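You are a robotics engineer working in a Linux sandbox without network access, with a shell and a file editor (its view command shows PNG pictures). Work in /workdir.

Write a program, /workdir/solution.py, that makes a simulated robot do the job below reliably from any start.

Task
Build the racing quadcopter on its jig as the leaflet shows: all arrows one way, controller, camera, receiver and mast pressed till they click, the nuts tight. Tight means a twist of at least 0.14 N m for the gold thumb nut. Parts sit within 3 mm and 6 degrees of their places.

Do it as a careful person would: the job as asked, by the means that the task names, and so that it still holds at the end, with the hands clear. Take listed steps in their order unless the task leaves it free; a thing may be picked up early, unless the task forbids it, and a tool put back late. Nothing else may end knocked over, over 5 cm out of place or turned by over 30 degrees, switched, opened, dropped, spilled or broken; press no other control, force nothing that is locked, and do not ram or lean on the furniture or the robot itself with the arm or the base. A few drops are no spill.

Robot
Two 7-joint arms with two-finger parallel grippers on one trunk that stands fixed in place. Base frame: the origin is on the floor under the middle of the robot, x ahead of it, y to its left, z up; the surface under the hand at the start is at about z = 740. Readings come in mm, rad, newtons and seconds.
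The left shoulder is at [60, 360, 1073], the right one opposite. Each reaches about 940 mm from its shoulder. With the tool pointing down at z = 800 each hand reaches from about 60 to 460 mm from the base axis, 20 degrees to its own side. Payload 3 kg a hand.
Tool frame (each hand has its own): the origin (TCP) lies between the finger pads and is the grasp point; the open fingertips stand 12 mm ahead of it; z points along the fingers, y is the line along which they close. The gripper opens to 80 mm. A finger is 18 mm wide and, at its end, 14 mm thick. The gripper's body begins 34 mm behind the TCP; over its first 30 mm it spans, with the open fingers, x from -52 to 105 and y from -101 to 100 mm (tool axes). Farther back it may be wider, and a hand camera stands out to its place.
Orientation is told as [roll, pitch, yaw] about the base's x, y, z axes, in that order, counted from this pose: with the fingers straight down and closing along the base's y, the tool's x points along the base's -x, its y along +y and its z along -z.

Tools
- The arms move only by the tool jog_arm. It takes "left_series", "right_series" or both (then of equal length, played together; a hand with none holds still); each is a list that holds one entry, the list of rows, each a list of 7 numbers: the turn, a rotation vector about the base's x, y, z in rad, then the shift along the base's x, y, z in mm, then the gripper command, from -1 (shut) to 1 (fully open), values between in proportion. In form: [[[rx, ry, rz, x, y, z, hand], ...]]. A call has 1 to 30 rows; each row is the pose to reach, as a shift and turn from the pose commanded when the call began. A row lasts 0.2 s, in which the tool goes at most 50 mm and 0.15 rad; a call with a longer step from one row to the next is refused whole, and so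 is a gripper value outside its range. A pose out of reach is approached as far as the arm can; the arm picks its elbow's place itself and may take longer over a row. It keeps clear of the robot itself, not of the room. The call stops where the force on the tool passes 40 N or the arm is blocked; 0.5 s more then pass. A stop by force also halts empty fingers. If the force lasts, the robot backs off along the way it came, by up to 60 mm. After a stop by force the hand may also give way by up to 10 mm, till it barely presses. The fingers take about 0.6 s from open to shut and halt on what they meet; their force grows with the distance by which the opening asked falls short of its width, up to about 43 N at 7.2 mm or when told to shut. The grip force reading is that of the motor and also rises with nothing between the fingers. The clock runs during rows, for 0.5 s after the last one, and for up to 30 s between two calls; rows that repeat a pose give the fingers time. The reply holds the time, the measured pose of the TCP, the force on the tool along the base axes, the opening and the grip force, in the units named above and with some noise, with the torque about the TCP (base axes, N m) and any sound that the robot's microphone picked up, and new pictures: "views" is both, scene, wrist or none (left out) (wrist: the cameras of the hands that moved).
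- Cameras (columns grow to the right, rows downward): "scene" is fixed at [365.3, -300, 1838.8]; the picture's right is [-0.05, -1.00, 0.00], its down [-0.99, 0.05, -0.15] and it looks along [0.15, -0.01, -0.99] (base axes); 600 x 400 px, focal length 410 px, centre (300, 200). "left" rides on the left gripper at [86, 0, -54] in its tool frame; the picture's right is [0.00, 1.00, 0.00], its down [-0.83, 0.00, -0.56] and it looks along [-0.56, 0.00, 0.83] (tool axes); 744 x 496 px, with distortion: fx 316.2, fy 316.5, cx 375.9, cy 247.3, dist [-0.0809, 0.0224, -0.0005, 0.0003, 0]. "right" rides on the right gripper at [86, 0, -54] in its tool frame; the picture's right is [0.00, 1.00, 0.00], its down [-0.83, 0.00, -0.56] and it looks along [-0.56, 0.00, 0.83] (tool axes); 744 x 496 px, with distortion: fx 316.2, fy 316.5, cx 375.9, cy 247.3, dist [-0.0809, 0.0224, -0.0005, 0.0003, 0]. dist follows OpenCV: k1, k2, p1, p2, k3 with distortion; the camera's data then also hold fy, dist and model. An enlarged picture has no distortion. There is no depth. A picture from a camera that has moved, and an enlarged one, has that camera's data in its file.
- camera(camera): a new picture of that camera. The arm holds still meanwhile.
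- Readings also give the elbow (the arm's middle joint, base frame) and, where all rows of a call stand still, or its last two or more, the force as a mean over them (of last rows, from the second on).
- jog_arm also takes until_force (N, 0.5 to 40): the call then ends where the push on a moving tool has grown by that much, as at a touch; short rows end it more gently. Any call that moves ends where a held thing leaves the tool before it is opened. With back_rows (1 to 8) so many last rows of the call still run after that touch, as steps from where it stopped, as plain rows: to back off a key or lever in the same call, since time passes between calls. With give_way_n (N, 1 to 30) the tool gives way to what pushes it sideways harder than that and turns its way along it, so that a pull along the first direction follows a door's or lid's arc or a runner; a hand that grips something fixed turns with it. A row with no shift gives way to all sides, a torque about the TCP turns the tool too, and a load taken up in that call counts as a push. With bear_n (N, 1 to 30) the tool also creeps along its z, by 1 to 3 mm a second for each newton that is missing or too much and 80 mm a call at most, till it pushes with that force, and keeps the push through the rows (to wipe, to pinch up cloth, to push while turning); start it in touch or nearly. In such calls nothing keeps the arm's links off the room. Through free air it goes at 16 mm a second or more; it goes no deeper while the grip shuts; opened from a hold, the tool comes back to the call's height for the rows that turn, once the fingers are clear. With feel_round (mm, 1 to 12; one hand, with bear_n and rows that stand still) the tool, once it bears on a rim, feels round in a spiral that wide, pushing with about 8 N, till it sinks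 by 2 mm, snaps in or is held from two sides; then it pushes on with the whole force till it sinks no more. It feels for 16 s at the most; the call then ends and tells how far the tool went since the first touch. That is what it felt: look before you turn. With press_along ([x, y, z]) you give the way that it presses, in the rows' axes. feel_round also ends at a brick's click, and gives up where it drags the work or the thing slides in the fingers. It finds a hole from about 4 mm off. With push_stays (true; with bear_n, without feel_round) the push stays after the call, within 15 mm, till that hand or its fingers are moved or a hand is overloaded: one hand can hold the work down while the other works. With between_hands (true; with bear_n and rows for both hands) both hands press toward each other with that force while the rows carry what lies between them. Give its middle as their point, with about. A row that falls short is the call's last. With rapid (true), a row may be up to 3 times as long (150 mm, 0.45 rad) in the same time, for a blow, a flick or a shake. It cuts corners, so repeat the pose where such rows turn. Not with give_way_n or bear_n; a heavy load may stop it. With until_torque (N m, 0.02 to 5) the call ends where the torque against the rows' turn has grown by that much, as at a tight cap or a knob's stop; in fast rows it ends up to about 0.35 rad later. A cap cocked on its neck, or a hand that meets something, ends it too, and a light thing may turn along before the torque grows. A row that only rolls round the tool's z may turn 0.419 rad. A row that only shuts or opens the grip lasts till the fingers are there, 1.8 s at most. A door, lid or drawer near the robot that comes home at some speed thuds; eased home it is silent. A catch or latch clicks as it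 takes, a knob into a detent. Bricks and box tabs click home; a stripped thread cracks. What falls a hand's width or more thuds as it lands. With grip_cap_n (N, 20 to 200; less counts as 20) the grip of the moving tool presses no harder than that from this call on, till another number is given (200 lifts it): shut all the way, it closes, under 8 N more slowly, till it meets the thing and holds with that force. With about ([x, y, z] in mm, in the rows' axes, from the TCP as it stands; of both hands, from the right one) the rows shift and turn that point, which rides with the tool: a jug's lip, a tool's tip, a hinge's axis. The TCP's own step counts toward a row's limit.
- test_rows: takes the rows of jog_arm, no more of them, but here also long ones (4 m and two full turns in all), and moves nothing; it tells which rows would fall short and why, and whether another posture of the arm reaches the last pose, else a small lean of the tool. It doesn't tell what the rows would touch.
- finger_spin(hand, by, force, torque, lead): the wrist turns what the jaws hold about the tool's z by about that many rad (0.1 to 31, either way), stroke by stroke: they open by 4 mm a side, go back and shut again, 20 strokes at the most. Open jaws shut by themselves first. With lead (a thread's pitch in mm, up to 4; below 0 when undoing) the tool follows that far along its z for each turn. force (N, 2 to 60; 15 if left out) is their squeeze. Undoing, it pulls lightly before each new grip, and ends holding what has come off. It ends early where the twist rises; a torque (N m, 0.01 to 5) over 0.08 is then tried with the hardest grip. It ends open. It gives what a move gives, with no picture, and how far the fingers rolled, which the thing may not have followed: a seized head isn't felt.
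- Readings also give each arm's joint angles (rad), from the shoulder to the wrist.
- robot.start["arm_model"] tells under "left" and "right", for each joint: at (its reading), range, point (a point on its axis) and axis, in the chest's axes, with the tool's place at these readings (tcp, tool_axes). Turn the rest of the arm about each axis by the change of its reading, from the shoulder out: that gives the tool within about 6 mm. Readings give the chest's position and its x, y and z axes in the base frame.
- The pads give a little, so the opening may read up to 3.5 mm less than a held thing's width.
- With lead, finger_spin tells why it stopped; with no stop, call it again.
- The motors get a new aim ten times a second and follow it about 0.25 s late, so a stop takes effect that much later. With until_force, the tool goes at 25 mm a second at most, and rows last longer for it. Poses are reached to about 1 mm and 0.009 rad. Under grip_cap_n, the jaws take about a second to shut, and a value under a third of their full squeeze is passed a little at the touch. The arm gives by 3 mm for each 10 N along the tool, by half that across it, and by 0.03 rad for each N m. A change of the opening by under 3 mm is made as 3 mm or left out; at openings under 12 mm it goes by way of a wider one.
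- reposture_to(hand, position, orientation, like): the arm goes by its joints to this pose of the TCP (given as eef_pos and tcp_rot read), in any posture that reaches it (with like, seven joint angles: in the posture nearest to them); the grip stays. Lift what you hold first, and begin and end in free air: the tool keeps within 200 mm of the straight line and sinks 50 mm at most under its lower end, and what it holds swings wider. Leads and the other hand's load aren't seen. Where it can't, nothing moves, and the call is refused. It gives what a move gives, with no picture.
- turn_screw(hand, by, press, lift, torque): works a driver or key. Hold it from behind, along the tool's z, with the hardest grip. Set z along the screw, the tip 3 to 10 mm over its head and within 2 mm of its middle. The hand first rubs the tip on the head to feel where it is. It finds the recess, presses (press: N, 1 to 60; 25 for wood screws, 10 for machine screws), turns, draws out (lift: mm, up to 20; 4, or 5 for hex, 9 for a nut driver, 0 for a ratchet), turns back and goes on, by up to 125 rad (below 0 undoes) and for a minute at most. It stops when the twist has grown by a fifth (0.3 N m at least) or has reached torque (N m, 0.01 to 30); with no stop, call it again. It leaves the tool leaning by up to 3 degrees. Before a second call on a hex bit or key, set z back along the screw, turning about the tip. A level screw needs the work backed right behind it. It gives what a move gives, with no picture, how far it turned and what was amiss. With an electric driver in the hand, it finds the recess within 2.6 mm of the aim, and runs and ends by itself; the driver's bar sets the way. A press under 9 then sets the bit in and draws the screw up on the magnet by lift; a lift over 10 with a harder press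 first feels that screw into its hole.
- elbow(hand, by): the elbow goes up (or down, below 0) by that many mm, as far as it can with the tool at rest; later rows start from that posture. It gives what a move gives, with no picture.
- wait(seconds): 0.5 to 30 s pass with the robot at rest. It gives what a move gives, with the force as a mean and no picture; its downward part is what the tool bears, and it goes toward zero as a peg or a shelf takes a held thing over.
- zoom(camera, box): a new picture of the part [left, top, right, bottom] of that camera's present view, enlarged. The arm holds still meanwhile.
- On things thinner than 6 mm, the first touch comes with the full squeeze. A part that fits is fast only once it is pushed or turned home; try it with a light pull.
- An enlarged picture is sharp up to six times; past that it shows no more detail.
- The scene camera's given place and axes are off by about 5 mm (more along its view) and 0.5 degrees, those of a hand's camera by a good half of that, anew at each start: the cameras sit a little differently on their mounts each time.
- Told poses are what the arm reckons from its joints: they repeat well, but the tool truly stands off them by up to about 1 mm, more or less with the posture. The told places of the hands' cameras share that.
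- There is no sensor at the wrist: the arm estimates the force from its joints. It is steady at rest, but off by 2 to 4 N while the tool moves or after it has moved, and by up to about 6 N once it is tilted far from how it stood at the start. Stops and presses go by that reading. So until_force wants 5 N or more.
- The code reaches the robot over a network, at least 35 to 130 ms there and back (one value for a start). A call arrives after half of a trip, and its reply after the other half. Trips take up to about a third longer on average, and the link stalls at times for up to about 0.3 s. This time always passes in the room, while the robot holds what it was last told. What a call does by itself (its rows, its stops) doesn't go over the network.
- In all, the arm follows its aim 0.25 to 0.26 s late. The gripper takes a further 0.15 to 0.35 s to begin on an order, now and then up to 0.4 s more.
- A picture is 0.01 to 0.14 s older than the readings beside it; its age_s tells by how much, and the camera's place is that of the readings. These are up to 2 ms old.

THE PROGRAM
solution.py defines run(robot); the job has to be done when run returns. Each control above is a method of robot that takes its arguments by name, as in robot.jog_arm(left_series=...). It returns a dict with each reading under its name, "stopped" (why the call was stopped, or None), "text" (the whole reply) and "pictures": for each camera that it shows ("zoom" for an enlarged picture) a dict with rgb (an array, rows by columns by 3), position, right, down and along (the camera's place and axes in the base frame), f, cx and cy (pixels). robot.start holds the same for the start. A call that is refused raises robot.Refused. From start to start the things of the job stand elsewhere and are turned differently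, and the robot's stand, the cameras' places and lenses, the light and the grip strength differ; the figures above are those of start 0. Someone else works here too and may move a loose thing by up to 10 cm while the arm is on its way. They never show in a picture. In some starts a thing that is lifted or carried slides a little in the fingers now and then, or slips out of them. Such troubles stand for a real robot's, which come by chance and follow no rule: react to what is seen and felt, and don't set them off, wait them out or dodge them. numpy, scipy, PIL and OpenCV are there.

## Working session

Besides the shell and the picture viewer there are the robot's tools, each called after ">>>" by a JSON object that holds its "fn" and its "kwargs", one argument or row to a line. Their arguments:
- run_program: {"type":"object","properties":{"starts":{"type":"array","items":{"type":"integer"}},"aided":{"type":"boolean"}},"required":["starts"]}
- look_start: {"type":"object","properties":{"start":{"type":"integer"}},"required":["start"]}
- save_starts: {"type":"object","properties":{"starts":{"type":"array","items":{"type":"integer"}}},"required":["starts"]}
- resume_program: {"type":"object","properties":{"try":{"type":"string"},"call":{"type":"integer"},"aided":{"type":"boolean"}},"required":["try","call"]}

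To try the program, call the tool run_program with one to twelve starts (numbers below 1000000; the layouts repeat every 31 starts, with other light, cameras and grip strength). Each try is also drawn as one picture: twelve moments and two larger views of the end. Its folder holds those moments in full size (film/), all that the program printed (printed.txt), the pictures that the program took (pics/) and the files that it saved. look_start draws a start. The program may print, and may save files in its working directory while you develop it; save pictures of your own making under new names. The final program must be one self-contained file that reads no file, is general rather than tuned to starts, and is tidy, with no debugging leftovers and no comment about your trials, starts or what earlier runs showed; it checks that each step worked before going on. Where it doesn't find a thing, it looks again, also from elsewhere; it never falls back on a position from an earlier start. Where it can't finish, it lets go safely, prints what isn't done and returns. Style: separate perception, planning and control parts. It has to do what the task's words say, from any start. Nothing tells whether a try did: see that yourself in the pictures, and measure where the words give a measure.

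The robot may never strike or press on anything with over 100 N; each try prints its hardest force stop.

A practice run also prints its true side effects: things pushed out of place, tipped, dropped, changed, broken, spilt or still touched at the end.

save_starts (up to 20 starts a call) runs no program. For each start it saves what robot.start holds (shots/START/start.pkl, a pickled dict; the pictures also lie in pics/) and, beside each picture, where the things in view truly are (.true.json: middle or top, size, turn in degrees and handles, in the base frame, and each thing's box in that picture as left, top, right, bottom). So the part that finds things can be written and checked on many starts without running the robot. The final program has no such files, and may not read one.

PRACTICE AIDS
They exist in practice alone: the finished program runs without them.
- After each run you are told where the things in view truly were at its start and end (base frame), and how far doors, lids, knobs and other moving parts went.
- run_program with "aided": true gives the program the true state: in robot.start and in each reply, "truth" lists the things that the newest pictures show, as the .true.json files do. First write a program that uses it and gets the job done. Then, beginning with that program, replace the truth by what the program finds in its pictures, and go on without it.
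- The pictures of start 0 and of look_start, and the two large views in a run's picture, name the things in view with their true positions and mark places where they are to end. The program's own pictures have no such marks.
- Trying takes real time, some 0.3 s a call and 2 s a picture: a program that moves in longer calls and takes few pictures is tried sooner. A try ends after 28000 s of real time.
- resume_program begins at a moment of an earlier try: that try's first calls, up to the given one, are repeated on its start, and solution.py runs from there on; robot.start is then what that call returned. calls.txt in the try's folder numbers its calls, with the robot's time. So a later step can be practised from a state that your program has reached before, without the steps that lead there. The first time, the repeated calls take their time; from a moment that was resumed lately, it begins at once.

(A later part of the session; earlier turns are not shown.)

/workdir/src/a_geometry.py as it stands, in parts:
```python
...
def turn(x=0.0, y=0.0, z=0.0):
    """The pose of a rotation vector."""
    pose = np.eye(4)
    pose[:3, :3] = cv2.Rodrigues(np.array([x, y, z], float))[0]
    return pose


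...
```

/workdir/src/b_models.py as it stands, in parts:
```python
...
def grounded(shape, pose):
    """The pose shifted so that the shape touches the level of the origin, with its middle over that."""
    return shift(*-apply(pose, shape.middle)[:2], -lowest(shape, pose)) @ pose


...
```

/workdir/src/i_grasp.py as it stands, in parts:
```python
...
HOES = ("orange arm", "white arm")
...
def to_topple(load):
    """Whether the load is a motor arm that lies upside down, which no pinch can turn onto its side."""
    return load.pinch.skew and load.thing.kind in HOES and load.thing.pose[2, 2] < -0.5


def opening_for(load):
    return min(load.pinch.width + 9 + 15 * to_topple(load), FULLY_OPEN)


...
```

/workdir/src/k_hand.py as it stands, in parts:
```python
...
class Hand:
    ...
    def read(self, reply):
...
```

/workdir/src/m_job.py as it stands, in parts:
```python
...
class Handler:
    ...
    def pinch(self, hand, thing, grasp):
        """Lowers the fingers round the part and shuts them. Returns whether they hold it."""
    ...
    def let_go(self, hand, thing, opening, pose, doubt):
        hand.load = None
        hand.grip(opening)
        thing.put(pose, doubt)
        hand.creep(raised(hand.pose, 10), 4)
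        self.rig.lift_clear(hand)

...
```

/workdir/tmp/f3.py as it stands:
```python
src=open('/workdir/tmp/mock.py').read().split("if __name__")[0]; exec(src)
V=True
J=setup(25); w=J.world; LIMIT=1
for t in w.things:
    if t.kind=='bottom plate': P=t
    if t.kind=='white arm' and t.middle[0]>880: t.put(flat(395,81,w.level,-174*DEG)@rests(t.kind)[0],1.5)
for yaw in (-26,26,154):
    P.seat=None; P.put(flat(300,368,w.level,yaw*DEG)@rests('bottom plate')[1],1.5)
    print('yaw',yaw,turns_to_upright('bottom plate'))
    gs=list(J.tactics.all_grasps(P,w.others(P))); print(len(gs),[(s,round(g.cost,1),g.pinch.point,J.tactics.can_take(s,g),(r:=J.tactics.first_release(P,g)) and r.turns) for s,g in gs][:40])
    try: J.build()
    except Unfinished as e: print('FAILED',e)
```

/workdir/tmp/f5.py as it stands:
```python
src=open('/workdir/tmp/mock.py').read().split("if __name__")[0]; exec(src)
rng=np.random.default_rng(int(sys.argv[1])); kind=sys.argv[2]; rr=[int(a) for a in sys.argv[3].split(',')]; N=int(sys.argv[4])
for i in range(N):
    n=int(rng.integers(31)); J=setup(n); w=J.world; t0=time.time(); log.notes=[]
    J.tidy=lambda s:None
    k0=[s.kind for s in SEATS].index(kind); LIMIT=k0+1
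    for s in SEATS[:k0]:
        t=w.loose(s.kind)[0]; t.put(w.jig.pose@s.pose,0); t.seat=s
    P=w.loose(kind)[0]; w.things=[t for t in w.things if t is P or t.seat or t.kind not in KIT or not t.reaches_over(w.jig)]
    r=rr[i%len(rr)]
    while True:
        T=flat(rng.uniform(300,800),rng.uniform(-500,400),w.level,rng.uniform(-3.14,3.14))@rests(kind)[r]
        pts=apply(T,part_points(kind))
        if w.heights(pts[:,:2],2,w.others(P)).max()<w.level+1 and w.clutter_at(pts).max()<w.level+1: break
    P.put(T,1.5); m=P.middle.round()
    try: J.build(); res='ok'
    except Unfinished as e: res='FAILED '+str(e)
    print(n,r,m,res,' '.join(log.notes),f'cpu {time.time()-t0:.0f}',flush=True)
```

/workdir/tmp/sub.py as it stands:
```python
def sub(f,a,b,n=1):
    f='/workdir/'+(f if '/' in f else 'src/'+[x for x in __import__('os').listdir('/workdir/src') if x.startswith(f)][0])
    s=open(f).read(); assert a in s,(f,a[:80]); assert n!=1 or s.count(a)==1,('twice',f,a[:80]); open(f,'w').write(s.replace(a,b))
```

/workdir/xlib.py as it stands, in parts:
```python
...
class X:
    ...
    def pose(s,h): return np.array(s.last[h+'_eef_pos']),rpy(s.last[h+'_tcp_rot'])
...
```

```bash
cd /workdir/tmp && export OMP_NUM_THREADS=1 && python3 - <<'E'
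from sub import sub
sub('i_','''HOES = ("orange arm", "white arm")
''','''HOES = ("orange arm", "white arm")
TOPPLES_AT = {"orange arm": 0.42, "white arm": 0.42, "bottom plate": 0.72}  # the roll at which it falls on its side
''')
sub('i_','''    """Whether the load is a motor arm that lies upside down, which no pinch can turn onto its side."""
    return load.pinch.skew and load.thing.kind in HOES and load.thing.pose[2, 2] < -0.5
''','''    """Whether the load lies upside down, and can be brought onto its side only by letting it fall over."""
    kind = load.thing.kind
    return kind in TOPPLES_AT and load.thing.pose[2, 2] < -0.5 and (load.pinch.skew or kind not in HOES)
''')
sub('i_','''        attitudes = [(grounded(shape, load.thing.pose @ turn(x=0.42 * way)), way, 0) for way in (1, -1)]
''','''        attitudes = [(grounded(shape, load.thing.pose @ turn(x=TOPPLES_AT[kind] * way)), way, 0) for way in (1, -1)]
''')
sub('i_','''        if abs(tool[2, 1]) > 0.45:
            continue
        for lean''','''        if abs(tool[2, 1]) > (0.7 if roll and kind not in HOES else 0.45):
            continue
        for lean''')
sub('m_','''        load = hand.load
        self.let_go(hand, thing, opening_for(load), rest, 2.0)
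        if load.pinch.skew:
''','''        settles = hand.load.pinch.skew or to_topple(hand.load)
        self.let_go(hand, thing, opening_for(hand.load), rest, 2.0)
        if settles:
''')
E
cd /workdir && (python3 tmp/f3.py 2>&1 | cut -c1-260 | head -50) ; nproc
```

```text
yaw -26 [0, 2, 1, 1]
86 [('right', np.float64(0.0), (0, 0, 1.5), False, 1), ('left', np.float64(0.0), (0, 0, 1.5), False, 1), ('right', np.float64(0.0), (0, 0, 1.5), False, 1), ('left', np.float64(0.0), (0, 0, 1.5), False, 1), ('right', np.float64(0.2), (9, 0, 1.5), False, 1), ('l
tidy receiver [ 560. -506.  747.]
take receiver right skew [-0. -0.  8.] 4.28 [ 564.39 -507.89  755.76] 49 120 398
set down receiver [436.14 -94.97 739.42] 48 120
tidy standoff [ 621. -143.  761.]
take standoff right relay [ 0  0 24] 0.0 [ 621.28 -142.65  776.99] 0 51 522
set down standoff [474.6    4.97 739.42] 0 51
tidy standoff [ 683. -163.  761.]
take standoff right relay [ 0  0 24] 0.0 [ 683.45 -162.43  777.21] 1 47 574
set down standoff [409.6  -10.03 739.42] 0 47
take bottom plate left relay [0. 0. 2.] 0.73 [297.89 369.03 799.97] 28 -26 254
set down bottom plate [367.63 -71.41 768.57] 21 34
take bottom plate left relay [ 40 -22  40] 4.68 [377.79 -14.95 794.82] -26 -56 348
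set down bottom plate [359.42 -52.54 739.42] 69 -176
   swivel -0.65
   swivel -0.3
take bottom plate right direct [0. 0. 2.] 0.35 [359.42 -52.54 751.72] 0 -86 360
   swivel -0.3
yaw 26 [0, 2, 1, 1]
74 [('right', np.float64(0.0), (0, 0, 1.5), False, 1), ('left', np.float64(0.0), (0, 0, 1.5), False, 1), ('right', np.float64(0.0), (0, 0, 1.5), False, 1), ('left', np.float64(0.0), (0, 0, 1.5), False, 1), ('right', np.float64(0.2), (9, 0, 1.5), False, 1), ('l
take bottom plate right relay [0. 0. 2.] 0.39 [297.86 366.96 798.96] -15 26 648
set down bottom plate [407.45 231.21 768.57] -11 86
take bottom plate right relay [ 40 -22  40] 4.68 [369.22 273.99 794.82] -26 -4 598
set down bottom plate [390.99 237.04 739.42] 69 146
take bottom plate right direct [0. 0. 2.] 0.35 [390.99 237.04 751.72] 0 56 606
yaw 154 [0, 2, 1, 1]
87 [('right', np.float64(0.0), (0, 0, 1.5), False, 1), ('left', np.float64(0.0), (0, 0, 1.5), False, 1), ('right', np.float64(0.0), (0, 0, 1.5), False, 1), ('left', np.float64(0.0), (0, 0, 1.5), False, 1), ('right', np.float64(0.2), (9, 0, 1.5), False, 1), ('l
take bottom plate left relay [0. 0. 2.] 0.73 [302.38 366.84 799.97] 28 -26 258
set down bottom plate [377.8  -56.26 768.57] 21 -86
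   swivel -0.65
   swivel -0.65
take bottom plate left relay [-40 -22  40] 4.68 [339.56 -99.03 794.82] -26 4 428
   swivel -0.65
   swivel -0.325
set down bottom plate [359.42 -52.54 739.42] 69 -176
   swivel -0.65
   swivel -0.3
take bottom plate right direct [0. 0. 2.] 0.35 [359.42 -52.54 751.72] 0 -86 360
   swivel -0.3
1
```

```bash
cd /workdir && export OMP_NUM_THREADS=1 && (for s in 1 2 3; do timeout 500 python3 tmp/f5.py $s "bottom plate" 1 8 > tmp/f5_$s.txt 2>&1 & done; wait; cat tmp/f5_[123].txt | cut -c1-220)
```

```text
14 1 [ 367. -137.  766.] ok bottomp:r> bottomp:r>-26 cpu 3
15 1 [431. 175. 766.] ok bottomp:r> bottomp:r>-26 cpu 3
15 1 [406. 248. 766.] ok bottomp:r> bottomp:r>-26 cpu 3
15 1 [398. 397. 766.] ok bottomp:l> bottomp:r>55 cpu 3
4 1 [ 394. -147.  765.] ok bottomp:r> bottomp:r>-26 cpu 3
7 1 [401. 389. 766.] ok bottomp:l> bottomp:l>-26 cpu 4
25 1 [411.   6. 766.] ok bottomp:r> bottomp:r>-26 cpu 3
11 1 [393. 107. 765.] ok bottomp:r> bottomp:r>-26 cpu 2
25 1 [ 328. -253.  766.] ok bottomp:r>15 bottomp:r>-26 cpu 4
8 1 [ 354. -406.  765.] ok bottomp:r>28 bottomp:r>-26 cpu 3
13 1 [ 321. -233.  766.] ok bottomp:r>15 bottomp:r>-26 cpu 3
27 1 [329. 384. 766.] ok bottomp:l>28 bottomp:r>-26 cpu 3
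7 1 [ 325. -149.  766.] ok bottomp:r> bottomp:r>-26 cpu 3
9 1 [326. 379. 766.] ok bottomp:r>-26 bottomp:r>55 cpu 3
29 1 [359. 371. 765.] ok bottomp:l>15 bottomp:l>-26 cpu 3
2 1 [377. -34. 766.] ok bottomp:r> bottomp:r>-26 cpu 2
25 1 [ 347. -110.  766.] ok bottomp:r> bottomp:r>-26 cpu 3
2 1 [380. 161. 766.] ok bottomp:r> bottomp:r>-26 cpu 2
14 1 [301. 376. 766.] ok bottomp:r>28 bottomp:r>-26 cpu 3
12 1 [351. 265. 766.] ok bottomp:r> bottomp:l>49 cpu 3
27 1 [373. 129. 766.] ok bottomp:r> bottomp:r>-26 cpu 3
14 1 [390. 172. 766.] ok bottomp:r> bottomp:l>-26 cpu 3
10 1 [384. 368. 765.] ok bottomp:l>15 bottomp:r>-26 cpu 2
17 1 [ 342. -326.  766.] ok bottomp:r>28 bottomp:r>-26 cpu 3
```

```bash
cd /workdir/tmp && python3 - <<'E'
from sub import sub
sub('i_','''        if abs(tool[2, 1]) > (0.7 if roll and kind not in HOES else 0.45):
''','''        if abs(tool[2, 1]) > 0.45 and not roll:
''')
E
cd /workdir; sed -n 1,30p src/g_arm.py; cat bak/dev_loader.py; sed -n '150,200p' runs/040_start273/calls.txt | cut -c1-140; ls shots | tr '\n' ' '; cat devlog.py
```

```text
# =====================================================================================
# Planning, part 1: an arm's kinematics
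# =====================================================================================

WRIST_REACH = 710.0
BALL = unit(np.array([p for p in itertools.product((-1, -0.4, 0.4, 1), repeat=3) if np.abs(p).max() == 1]
                     + [*np.eye(3), *-np.eye(3)]))
BALL_RADII = np.array([85, 85, 58, 58, 50, 52, 54, 70, 66, 58, 54, 65, 65, 50.0])
BALL_SWAYS = np.array([1, 1, 0.5, 0.5, 0.1, 0.1, 0.1, 1, 1, 0.8, 0.6, 0, 0, 0])  # how much each moves with the elbow


class Arm:
    """Of the seven joints, the third swivels the elbow; it is chosen, and the others follow from the tool's pose."""

    def __init__(self, start, side):
        self.side, model = side, start["arm_model"][side]
        frame, origin = np.array(start["chest axes"]), np.array(start["chest position"])
        self.rest, self.limits = np.array(model["at"]), np.array(model["range"])
        points, axes = np.array(model["point"]) @ frame + origin, unit(np.array(model["axis"]) @ frame)
        self.tool = shift(*np.array(model["tcp"]) @ frame + origin)
        self.tool[:3, :3] = Rotation.from_matrix((np.array(model["tool_axes"]) @ frame).T).as_matrix()
        self.shoulder, self.sense, wrist = points[0], np.sign(axes[0, 2]), apply(inverse(self.tool), points[5])
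        self.wrist_behind, self.wrist_aside = -wrist[2], norm(wrist[:2])
        self.lines = np.stack([np.c_[points, np.ones(7)], np.c_[axes, np.zeros(7)]], -1)
        self.twists = np.zeros((7, 4, 4))
        self.twists[:, :3, :3] = np.cross(axes[:, None], np.eye(3)[None]).transpose(0, 2, 1)
        self.twists[:, :3, 3] = np.cross(points, axes)
        self.squares = self.twists @ self.twists

    def forward(self, joints):
exec(open('/workdir/dev.py').read())
LIMIT=1
150 203.4 s reposture_to
151 204.9 s jog_arm
152 205.1 s zoom
153 206.3 s reposture_to
154 207.3 s jog_arm
155 208.4 s jog_arm
156 210.2 s jog_arm
157 211.1 s jog_arm
158 212.8 s jog_arm
159 214.0 s jog_arm
160 214.8 s jog_arm
161 214.9 s zoom
162 216.2 s reposture_to
163 217.4 s reposture_to
164 218.8 s jog_arm
165 221.5 s reposture_to
166 223.7 s reposture_to
167 224.5 s jog_arm
168 224.6 s camera
169 226.2 s reposture_to
170 226.9 s jog_arm
171 227.1 s camera
172 228.2 s reposture_to
173 229.0 s jog_arm
174 229.1 s camera
175 261.4 s reposture_to
0 1 10 11 12 13 14 15 16 17 18 19 2 20 21 22 23 24 25 26 27 28 29 3 30 4 5 6 7 8 9 import pickle, time, numpy as np
class Log:
    def __init__(s): s.f=open('log.txt','w'); s.c=open('calls_log.txt','w'); s.t=0; s.n=0; s.calls=0; s.truth=None; s.t0=time.time(); s.keep=False; s.seen={}
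    def __call__(s,*a):
        line=f'{s.t:6.1f} '+' '.join(map(str,a)); print(line,file=s.f,flush=True); print(line,file=s.c,flush=True)
    def say(s,*a): s(*a); print(f'{s.t:.0f}',*a)
    def call(s,hand,rows,options):
        print(f'   jog {hand.side} n={len(rows)} last={np.round(rows[-1],2)} {options}',file=s.c)
    def reply(s,hand,reply):
        s.t=reply['t']; s.truth=reply.get('truth')
        extra=[l for l in reply['text'].split('\n') if not l.startswith(('t:','left_','right_','chest')) and 'joints allow' not in l and not l.startswith('stops so far')]
        print(f'   -> {s.t:.1f} {hand.side[0]} {hand.pose[:3,3].round(2)} F{hand.force} w{hand.width} q{hand.joints[[2,6]]}',(reply['stopped'] or '').split('; the comm')[0],[e for e in extra if e and e!=reply['stopped']] or '',{k:v for k,v in reply.items() if 'allow' not in k and '_mean' not in k and not k.startswith(('stop','the ')) and k not in('stopped','text','t','pictures','truth','arm_model') and not k.startswith(('chest',)) and k.split('_',1)[-1] not in('eef_pos','tcp_rot','force','wrist_torque','width','finger_force','joint angles','elbow')} or '',file=s.c,flush=True)
    def view(s,hand,view,picture):
        s.n+=1; w=s.world
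        pickle.dump(dict(pic={k:v for k,v in picture.items() if k!='rgb'},rgb=__import__('cv2').imencode('.png',view.rgb)[1],camera=view.camera,tool=hand.pose,width=hand.width,side=hand.side,neutral=hand.neutral,t=s.t,truth=s.seen,
            things=[(t.kind,t.pose,t.doubt,bool(t.seat)) for t in w.things],level=w.level,walls=w.walls,load=hand.load and (hand.load.thing.kind,hand.load.hold)),open(f'v{s.n:03d}.pkl','wb'))
        print(f'   view {s.n}',file=s.c); print(f'   view {s.n}',file=s.f)
    def dump(s,w):
        pickle.dump(dict(things=[(t.kind,t.pose,t.doubt) for t in w.things],level=w.level,walls=w.walls,clutter=w.clutter,truth=s.truth),open('world.pkl','wb'))
```

>>> {"fn": "save_starts", "kwargs": {
  "starts": [273]
}}

```text
shots/273: start.pkl, pics/000_scene.true.json, pics/000_right.true.json, pics/000_left.true.json
```

```bash
cd /workdir && cat > solution.py <<'E'
exec(open('/workdir/dev.py').read())
LIMIT=1
_run=run
def run(robot):
    st=pickle.load(open('/workdir/shots/273/start.pkl','rb'))
    a=robot.camera(camera='left'); b=robot.camera(camera='right')
    start=dict(b); start['pictures']={'left':a['pictures']['left'],'right':b['pictures']['right']}
    for k in ('arm_model','chest axes','chest position'): start[k]=st[k]
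    class R:
        def __getattr__(s,k): return start if k=='start' else getattr(robot,k)
    _run(R())
E
```

```text
(no output)
```

>>> {"fn": "resume_program", "kwargs": {
  "try": "040_start273",
  "call": 175,
  "aided": true
}}

```text
start 273: the program crashed; ended at 262 s after 2 calls; force stops 0; side effects: none; picture: runs/043_start273/film.png
truly, at the start (base frame, mm): bottom plate middle [846.0, 239.0, 766.0], turned 82.0 degrees; orange motor arm middle [450.0, -192.0, 757.0], turned 148.0 degrees; orange motor arm middle [443.0, -330.0, 757.0], turned 14.0 degrees; white motor arm middle [734.0, -398.0, 757.0], turned -178.0 degrees; white motor arm middle [904.0, -450.0, 757.0], turned -142.0 degrees; grey deck plate middle [755.0, 95.0, 766.0], turned -89.0 degrees; blue power board middle [639.0, -319.0, 744.0], turned -139.0 degrees; purple standoff middle [482.0, 269.0, 755.0], turned 180.0 degrees; purple standoff middle [448.0, 161.0, 755.0], turned -108.0 degrees; purple standoff middle [622.0, -142.0, 761.0], turned -88.0 degrees; purple standoff middle [684.0, -162.0, 761.0], turned 58.0 degrees; top plate middle [563.0, 178.0, 761.0], turned -113.0 degrees; red flight controller middle [619.0, -403.0, 745.0], turned 111.0 degrees; yellow nose camera middle [549.0, -318.0, 749.0], turned -137.0 degrees; green tail receiver middle [560.0, -505.0, 748.0], turned -37.0 degrees; white compass mast middle [753.0, 252.0, 762.0], turned 91.0 degrees
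truly, at the end (base frame, mm): bottom plate middle [300.0, 368.0, 766.0], turned -26.0 degrees; orange motor arm middle [450.0, -192.0, 757.0], turned 148.0 degrees; orange motor arm middle [443.0, -330.0, 757.0], turned 14.0 degrees; white motor arm middle [734.0, -398.0, 757.0], turned -178.0 degrees; white motor arm middle [395.0, 81.0, 757.0], turned -174.0 degrees; grey deck plate middle [755.0, 95.0, 766.0], turned -89.0 degrees; blue power board middle [639.0, -319.0, 744.0], turned -139.0 degrees; purple standoff middle [482.0, 269.0, 755.0], turned 180.0 degrees; purple standoff middle [448.0, 161.0, 755.0], turned -108.0 degrees; purple standoff middle [474.0, 5.0, 755.0], turned -88.0 degrees; purple standoff middle [408.0, -15.0, 755.0], turned 58.0 degrees; top plate middle [563.0, 178.0, 761.0], turned -113.0 degrees; red flight controller middle [619.0, -403.0, 745.0], turned 111.0 degrees; yellow nose camera middle [549.0, -318.0, 749.0], turned -137.0 degrees; green tail receiver middle [346.0, -73.0, 748.0], turned -68.0 degrees; white compass mast middle [753.0, 252.0, 762.0], turned 91.0 degrees
Traceback (most recent call last):
  File "solution.py", line 11, in run
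    _run(R())
    ~~~~^^^^^
  File "/workdir/src/m_job.py", line 363, in run
    job = Job(robot)
  File "<string>", line 29, in <lambda>
  File "/workdir/src/m_job.py", line 252, in __init__
    self.rig = Rig(robot, self.world)
               ~~~^^^^^^^^^^^^^^^^^^^
  File "/workdir/src/l_rig.py", line 20, in __init__
    self.hands = {side: Hand(robot, side) for side in PARKS}
                        ~~~~^^^^^^^^^^^^^
  File "/workdir/src/k_hand.py", line 25, in __init__
    self.read(robot.start)
    ~~~~~~~~~^^^^^^^^^^^^^
  File "/workdir/src/k_hand.py", line 35, in read
    self.pose[:3, :3] = Rotation.from_euler("xyz", reading("tcp_rot")).as_matrix() @ TOOL_DOWN[:3, :3]
                                                   ~~~~~~~^^^^^^^^^^^
  File "/workdir/src/k_hand.py", line 32, in reading
    return np.array(reply[f"{self.side}_{name}"], float)
                    ~~~~~^^^^^^^^^^^^^^^^^^^^^^^
KeyError: 'left_tcp_rot'
```

```bash
cd /workdir && sed -i 's/start=dict(b);/start=dict(robot.start);/' solution.py && cp solution.py bak/resume_loader.py
```

```text
(no output)
```

>>> {"fn": "resume_program", "kwargs": {
  "try": "040_start273",
  "call": 175,
  "aided": true
}}

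```text
start 273: the program ran to its end; ended at 557 s after 208 calls; force stops 0; side effects: none; picture: runs/044_start273/film.png
truly, at the start (base frame, mm): bottom plate middle [846.0, 239.0, 766.0], turned 82.0 degrees; orange motor arm middle [450.0, -192.0, 757.0], turned 148.0 degrees; orange motor arm middle [443.0, -330.0, 757.0], turned 14.0 degrees; white motor arm middle [734.0, -398.0, 757.0], turned -178.0 degrees; white motor arm middle [904.0, -450.0, 757.0], turned -142.0 degrees; grey deck plate middle [755.0, 95.0, 766.0], turned -89.0 degrees; blue power board middle [639.0, -319.0, 744.0], turned -139.0 degrees; purple standoff middle [482.0, 269.0, 755.0], turned 180.0 degrees; purple standoff middle [448.0, 161.0, 755.0], turned -108.0 degrees; purple standoff middle [622.0, -142.0, 761.0], turned -88.0 degrees; purple standoff middle [684.0, -162.0, 761.0], turned 58.0 degrees; top plate middle [563.0, 178.0, 761.0], turned -113.0 degrees; red flight controller middle [619.0, -403.0, 745.0], turned 111.0 degrees; yellow nose camera middle [549.0, -318.0, 749.0], turned -137.0 degrees; green tail receiver middle [560.0, -505.0, 748.0], turned -37.0 degrees; white compass mast middle [753.0, 252.0, 762.0], turned 91.0 degrees
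truly, at the end (base frame, mm): bottom plate middle [650.0, -122.0, 784.0], turned -90.0 degrees; orange motor arm middle [450.0, -192.0, 757.0], turned 148.0 degrees; orange motor arm middle [443.0, -330.0, 757.0], turned 14.0 degrees; white motor arm middle [734.0, -398.0, 757.0], turned -178.0 degrees; white motor arm middle [395.0, 78.0, 757.0], turned -176.0 degrees; grey deck plate middle [755.0, 95.0, 766.0], turned -89.0 degrees; blue power board middle [639.0, -319.0, 744.0], turned -139.0 degrees; purple standoff middle [482.0, 269.0, 755.0], turned 180.0 degrees; purple standoff middle [474.0, 5.0, 755.0], turned -88.0 degrees; purple standoff middle [408.0, -15.0, 755.0], turned 58.0 degrees; top plate middle [563.0, 177.0, 761.0], turned -114.0 degrees; red flight controller middle [619.0, -403.0, 745.0], turned 111.0 degrees; yellow nose camera middle [549.0, -318.0, 749.0], turned -137.0 degrees; green tail receiver middle [346.0, -73.0, 748.0], turned -68.0 degrees; white compass mast middle [753.0, 252.0, 762.0], turned 91.0 degrees; gold thumb nut middle [637.0, -483.0, 746.0], turned -154.0 degrees
512 dropped bottom plate [500.  47. 856.]
```

```bash
cd /workdir && cut -c1-220 runs/044_start273/log.txt | head -120
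```

```text
   view 1
 265.6 jig [ 653.62 -120.07  740.3 ] 0.86120677
   view 2
   view 3
   view 4
   view 5
   view 6
   view 7
   view 8
   view 9
   view 10
 292.7 found bottom plate [562. 178. 781.] 0.29 2
 292.7 found bottom plate [ 881. -321.  787.] 0.34 20
 292.7 found top plate [562. 177. 761.] 0.74 2
 292.7 found deck plate [754.  94. 767.] 0.65 0
 292.7 found rack [650. 115.] 0 0.59
 292.7 found peg strip [590. 231.] 0 0.64
 292.7 found orange arm [ 443. -331.  757.] 0.77 0
 292.7 found orange arm [ 450. -192.  757.] 0.74 0
 292.7 found white arm [ 734. -399.  757.] 0.77 0
 292.7 found white arm [394.  80. 757.] 0.77 0
 292.7 found mast [753. 251. 762.] 0.7 0
 292.7 found power board [ 639. -319.  745.] 0.8 0
 292.7 found controller [ 619. -404.  745.] 0.7 0
 292.7 found receiver [346. -74. 748.] 0.7 0
 292.7 found camera [ 549. -319.  749.] 0.72 90
 292.7 found standoff [447. 161. 755.] 0.72 0
 292.7 found standoff [482. 269. 755.] 0.72 0
 292.7 found standoff [474.   4. 755.] 0.69 0
 292.7 found standoff [408. -16. 755.] 0.69 1
 292.7 found nut [496. -63. 746.] 0.88 0
 292.7 found nut [ 733. -338.  746.] 0.85 0
 292.7 found nut [ 637. -484.  746.] 0.83 0
 292.7 found nut [ 536. -404.  746.] 0.83 0
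 292.7 missing Counter({'bottom plate': 1}) [('jig', array([ 650., -120.,  752.])), ('leaflet', array([ 899., -136.,  873.])), ('leaflet', array([912., 590., 873.])), ('rack', array([650., 115., 747.])), ('peg strip', ar
 292.7 stock gone [] missing ['bottom plate']
   view 11
   view 12
   view 13
   view 14
   view 15
   view 16
   view 17
 331.9 stock gone [] missing ['bottom plate']
 331.9 found bottom plate [892. 390. 836.] 0.34 107
 331.9 found bottom plate [312. 413. 767.] 0.37 95
 331.9 stock gone [] missing ['bottom plate']
 331.9 stock gone [] missing ['bottom plate']
   view 18
   view 19
   view 20
   view 21
   view 22
   view 23
   view 24
 366.6 stock gone [] missing ['bottom plate']
 366.6 found bottom plate [1025.  411.  791.] 0.4 74
 366.6 found bottom plate [1009.  408.  805.] 0.4 66
 366.6 stock gone [] missing ['bottom plate']
   view 25
   view 26
   view 27
   view 28
   view 29
   view 30
   view 31
 398.6 stock gone [] missing ['bottom plate']
 398.6 found bottom plate [761.  86. 766.] 0.3 0
 398.6 found bottom plate [303. 372. 768.] 0.75 166
   view 32
 413.4   close bottom plate 1.0 1.0 179.8
 413.4 inspect bottom plate 1.0 [-2.88 -4.46 -0.   -0.   -0.   -0.11]
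 414.9 take bottom plate left relay [0. 0. 2.] 2.23 [297.77 368.7  800.56] 28 -26 253
 420.0 gripped 57.6 58
   view 33
 422.0   held bottom plate 0.99 [ 0.13 -0.09  0.04 -0.06  0.05 -0.05] 0.99 [ 0.07 -0.09  0.13 -0.02  0.08 -0.03]
   view 34
 428.1   held bottom plate 0.97 [-0.12  0.03  0.03  0.02 -0.05  0.  ] 0.97 [-0.14  0.02  0.06 -0.   -0.05 -0.01]
 428.1 set down bottom plate [442.81 -86.67 769.17] 21 94
 432.8 find again bottom plate [417. -86. 767.]
   view 35
   view 36
   view 37
 441.8 stock gone [] missing ['bottom plate']
 441.8 found bottom plate [736.  73. 784.] 0.47 3
 441.8 found bottom plate [708.  79. 792.] 0.47 37
   view 38
   view 39
 459.7 stock gone [] missing ['bottom plate']
 459.7 found bottom plate [428. -86. 767.] 0.74 95
   view 40
 465.5   close bottom plate 0.84 0.83 95.5
 465.5 inspect bottom plate 0.83 [  0.46   5.95  -0.16 177.97  10.15  16.59]
 465.5   close standoff 0.97 0.97 0.3
 467.1 take bottom plate left relay [-40  22  40] 4.68 [410.8  -43.31 794.97] -26 3 413
 472.1 gripped 3.6 5
   view 41
 474.2   held bottom plate 0.65 [-0.32 -0.26 -0.15  0.07 -0.05  0.14] 0.65 [-0.31 -0.27 -0.18  0.06 -0.05  0.17]
   view 42
 483.6   held bottom plate 0.64 [ 0.26  0.26  0.08 -0.42  0.13  0.05] 0.64 [ 0.24  0.26  0.11 -0.38  0.14  0.07]
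 483.6 set down bottom plate [387.1  234.38 740.01] 69 93
   view 43
 500.5   close bottom plate 0.61 0.61 0.1
 500.5 inspect bottom plate 0.61 [  1.92  -0.23  -0.22   1.8   -0.56 177.78]
 501.9 take bottom plate right direct [9. 0. 2.] 2.15 [380.22 233.82 752.85] 1 2 598
 508.4 gripped 57.4 58
   view 44
 510.4   held bottom plate 0.84 [ 2.   -0.13 -0.09  0.61 -0.94 -0.1 ] 0.84 [ 2.01 -0.13 -0.1   0.62 -0.95 -0.1 ]
 512.3 dropped bottom plate [500.  47. 856.]
 512.3 find again bottom plate [500.  47. 740.]
   view 45
   view 46
   view 47
 520.8 stock gone [] missing ['bottom plate']
 520.8 found bottom plate [465. 127. 777.] 0.73 8
   view 48
 525.0   close bottom plate 0.76 0.2 7.7
 525.0 inspect bottom plate 0.67 [-0.1   0.39  0.06 -0.18 -0.02 -0.09]
 525.0   close top plate 0.57 0.33 1.1
 525.0   close standoff 0.77 0.75 1.1
```

View /workdir/runs/044_start273/film.png

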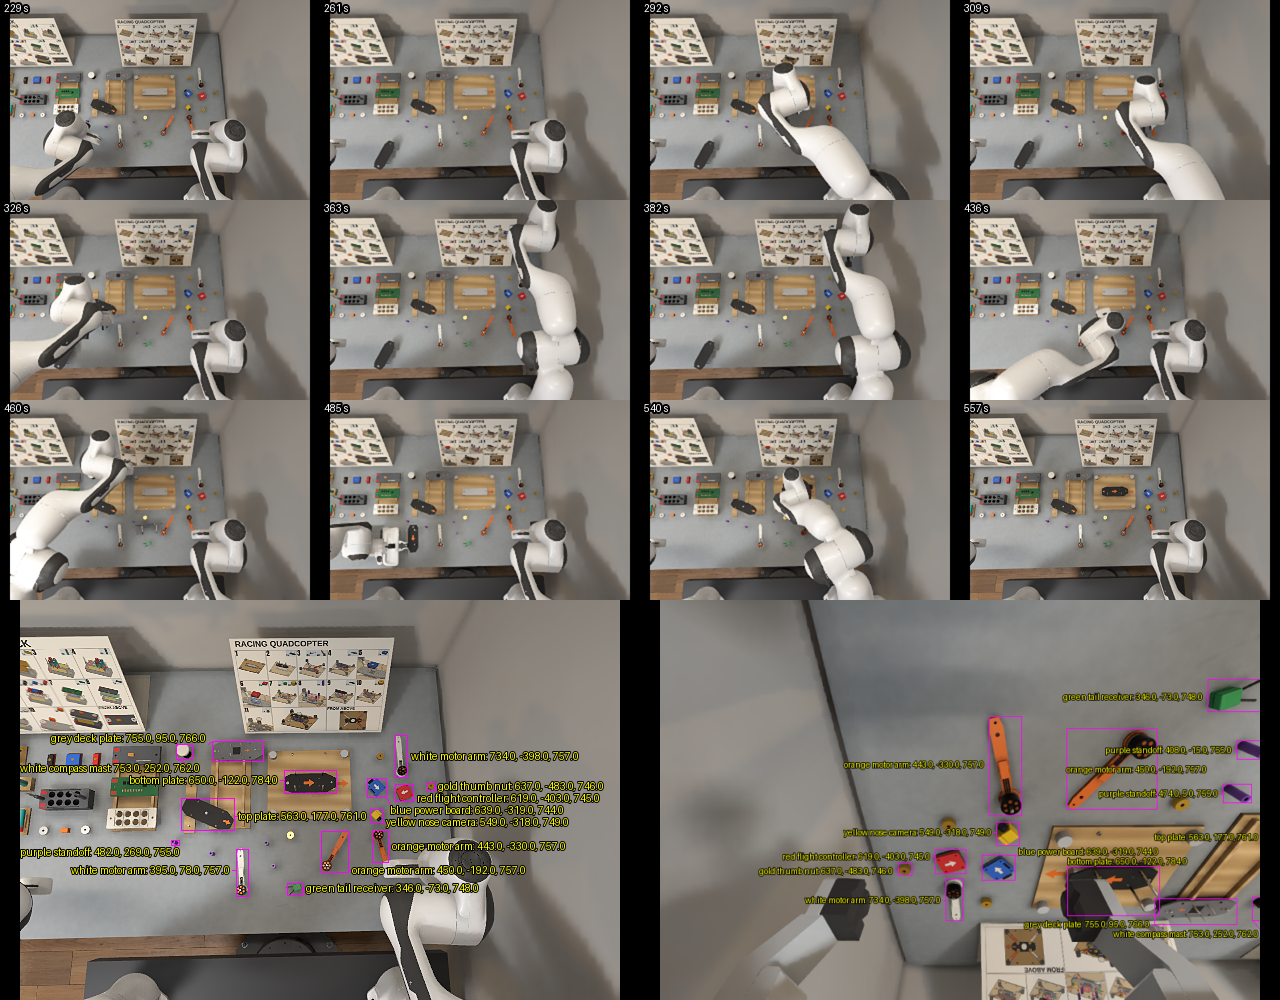

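```bash
cd /workdir && awk '/501.9 take/,/512.3 find again/' runs/044_start273/calls_log.txt | cut -c1-260; cat tmp/drops.py
```

```text
 501.9 take bottom plate right direct [9. 0. 2.] 2.15 [380.22 233.82 752.85] 1 2 598
   jog right n=1 last=[0.   0.   0.   0.   0.   0.   0.77] {'grip_cap_n': 60.0}
   -> 502.9 r [380.7 233.5 763.1] F[-2.6 -1.2  2.7] w70.8 q[0.01 1.03]   
   jog right n=2 last=[ 0.    0.   -0.   -0.48  0.32 -7.25  0.77] {'until_force': 9}
   -> 504.0 r [380.2 233.6 755.7] F[ 0.4 -0.3  3. ] w70.8 q[0.01 1.02]   
   jog right n=7 last=[-0.01  0.    0.    0.02  0.22 -6.85  0.77] {'until_force': 5}
   -> 505.9 r [379.9 233.8 752.9] F[0.6 0.3 3.4] w70.8 q[0.01 1.03] stopped in row 6 (right hand): the force on the tool changed by as much as was asked  
   jog right n=1 last=[0.   0.   0.   0.   0.   1.1  0.77] {}
   -> 506.7 r [380.  233.6 753.7] F[ 0.4 -0.6  2.1] w70.8 q[0.01 1.03]   
   jog right n=1 last=[ 0.  0.  0.  0.  0.  0. -1.] {'grip_cap_n': 60.0}
   -> 508.4 r [379.9 233.5 753.6] F[ 0.5 -0.7  2.4] w57.4 q[0.01 1.03]   
 508.4 gripped 57.4 58
   jog right n=3 last=[ 0.  0.  0.  0.  0. 12. -1.] {}
   -> 509.6 r [379.8 234.3 766. ] F[-0.5  0.  -0.2] w57.4 q[0.01 1.03]   
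   jog right n=1 last=[ 0.  0.  0.  0.  0. 20. -1.] {}
   -> 510.4 r [379.8 233.6 785.4] F[ 0.3 -2.5  2. ] w57.4 q[0.01 1.03]   
   view 44
 510.4   held bottom plate 0.84 [ 2.   -0.13 -0.09  0.61 -0.94 -0.1 ] 0.84 [ 2.01 -0.13 -0.1   0.62 -0.95 -0.1 ]
   jog right n=1 last=[ 510.04 -190.08  905.4     0.35    0.08    0.01    2.45    0.02    0.63    0.32] swing
   -> 512.3 r [500.1  47.3 856.2] F[ 2.6 -6.8  5.4] w8.9 q[-0.01  0.7 ] stopped (right hand): the held thing left the tool  
 512.3 dropped bottom plate [500.  47. 856.]
 512.3 find again bottom plate [500.  47. 740.]
import glob,re,collections,pickle,os,sys,numpy as np
NAMES={'bottom plate':'bottom plate','orange motor arm':'orange arm','white motor arm':'white arm','grey deck plate':'deck plate','blue power board':'power board','purple standoff':'standoff','top plate':'top plate','red flight controller':'controller','yellow nose camera':'camera','green tail receiver':'receiver','white compass mast':'mast','gold thumb nut':'nut'}
for f in sorted(glob.glob(f'runs/{sys.argv[1]}*/log.txt')):
    run=f.split('/')[1]
    L=open(f).read().split('\n')
    try: jig=pickle.load(open(f'runs/{run}/world.pkl','rb'))['things'][0][1][:2,3]
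    except Exception: continue
    for i,l in enumerate(L):
        m=re.search(r' dropped (.*?) \[(.*)\]',l)
        if m and re.search(sys.argv[2],m[1]+(' INJ' if ' inject ' in L[i-1] else ' nat')):
            p=np.array(m[2].split(),float); n=np.linalg.norm(p[:2]-jig)
            v=next((int(x.split()[1]) for x in L[i:] if x.startswith('   view')),None); tr=''
            if v and os.path.exists(f'runs/{run}/v{v:03d}.pkl'):
                d=pickle.load(open(f'runs/{run}/v{v:03d}.pkl','rb'))
                c=[t for t in d.get('truth') or [] if isinstance(t,dict) and NAMES.get(t['name'])==m[1]]
                c.sort(key=lambda t:np.linalg.norm(np.array(t['centre'][:2])-p[:2]))
                tr=[(t['centre'],t['yaw'],t['tilt']) for t in c[:1]]
            fo=next((x.split('found')[1] for x in L[i:] if ' found '+m[1] in x),'')
            print(run,'INJ' if ' inject ' in L[i-1] else 'nat',m[1],p,round(n),'v',v,tr,'|',fo)
```

```bash
cd /workdir && cat > tmp/dropstat.py <<'E'
import glob,re,collections
st=collections.defaultdict(lambda:[0,0,[]])
for f in sorted(glob.glob('/workdir/runs/0[1-4]*_start*/log.txt')):
    if int(f.split('/')[3][:3])<15: continue
    cur=None; inj=False
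    for l in open(f):
        m=re.match(r'\s*[\d.]+ take (.*?) (left|right) (\w+) \[(.*?)\] ([\d.]+) \[(.*?)\] (-?\d+)',l)
        if m:
            z=float(m[6].split()[2]); kind=m[1]; p=[float(x) for x in m[4].split()]
            key=(kind if 'plate' in kind else 'other', ('edge' if p[2]<3 else 'pins')+(' table' if z<755 else ' raised') if 'plate' in kind else '', 'lean' if abs(int(m[7]))>8 else '')
            cur=key; got=False; inj=False
        elif ' gripped ' in l and cur: st[cur][0]+=1
        elif ' missed ' in l and cur: st[cur][0]-=1
        elif ' inject ' in l: inj=True
        elif ' dropped ' in l and cur and not inj: st[cur][1]+=1; st[cur][2].append(f.split('/')[3].replace('_start','/'))
for k in sorted(st): print(k,st[k][0],st[k][1],st[k][2][:14])
E
python3 tmp/dropstat.py
```

```text
('bottom plate', 'edge raised', '') 75 5 ['020/65', '030/166', '030/174', '039/254', '039/259']
('bottom plate', 'edge raised', 'lean') 3 0 []
('bottom plate', 'edge table', '') 114 13 ['018/38', '027/118', '027/121', '027/121', '029/156', '029/158', '030/166', '030/166', '030/170', '033/189', '033/192', '037/233', '044/273']
('bottom plate', 'pins raised', '') 46 1 ['018/59']
('bottom plate', 'pins raised', 'lean') 20 2 ['038/237', '038/237']
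('deck plate', 'edge raised', '') 41 0 []
('deck plate', 'edge raised', 'lean') 10 0 []
('deck plate', 'edge table', '') 98 13 ['021/106', '029/157', '030/170', '030/174', '033/189', '033/190', '037/227', '038/239', '038/239', '038/242', '038/242', '038/244', '038/244']
('deck plate', 'pins raised', '') 27 2 ['030/170', '037/227']
('deck plate', 'pins raised', 'lean') 4 0 []
('other', '', '') 1638 30 ['020/62', '020/62', '020/64', '020/64', '027/121', '029/157', '029/158', '029/158', '029/162', '029/163', '029/163', '029/163', '029/163', '029/163']
('other', '', 'lean') 641 20 ['018/59', '021/95', '028/104', '030/154', '030/154', '030/166', '030/172', '030/175', '036/227', '036/233', '036/233', '038/237', '038/237', '038/238']
('top plate', 'edge raised', '') 57 3 ['021/95', '030/167', '033/190']
('top plate', 'edge raised', 'lean') 1 0 []
('top plate', 'edge table', '') 27 2 ['027/122', '029/156']
('top plate', 'pins raised', '') 4 0 []
('top plate', 'pins raised', 'lean') 5 0 []
```

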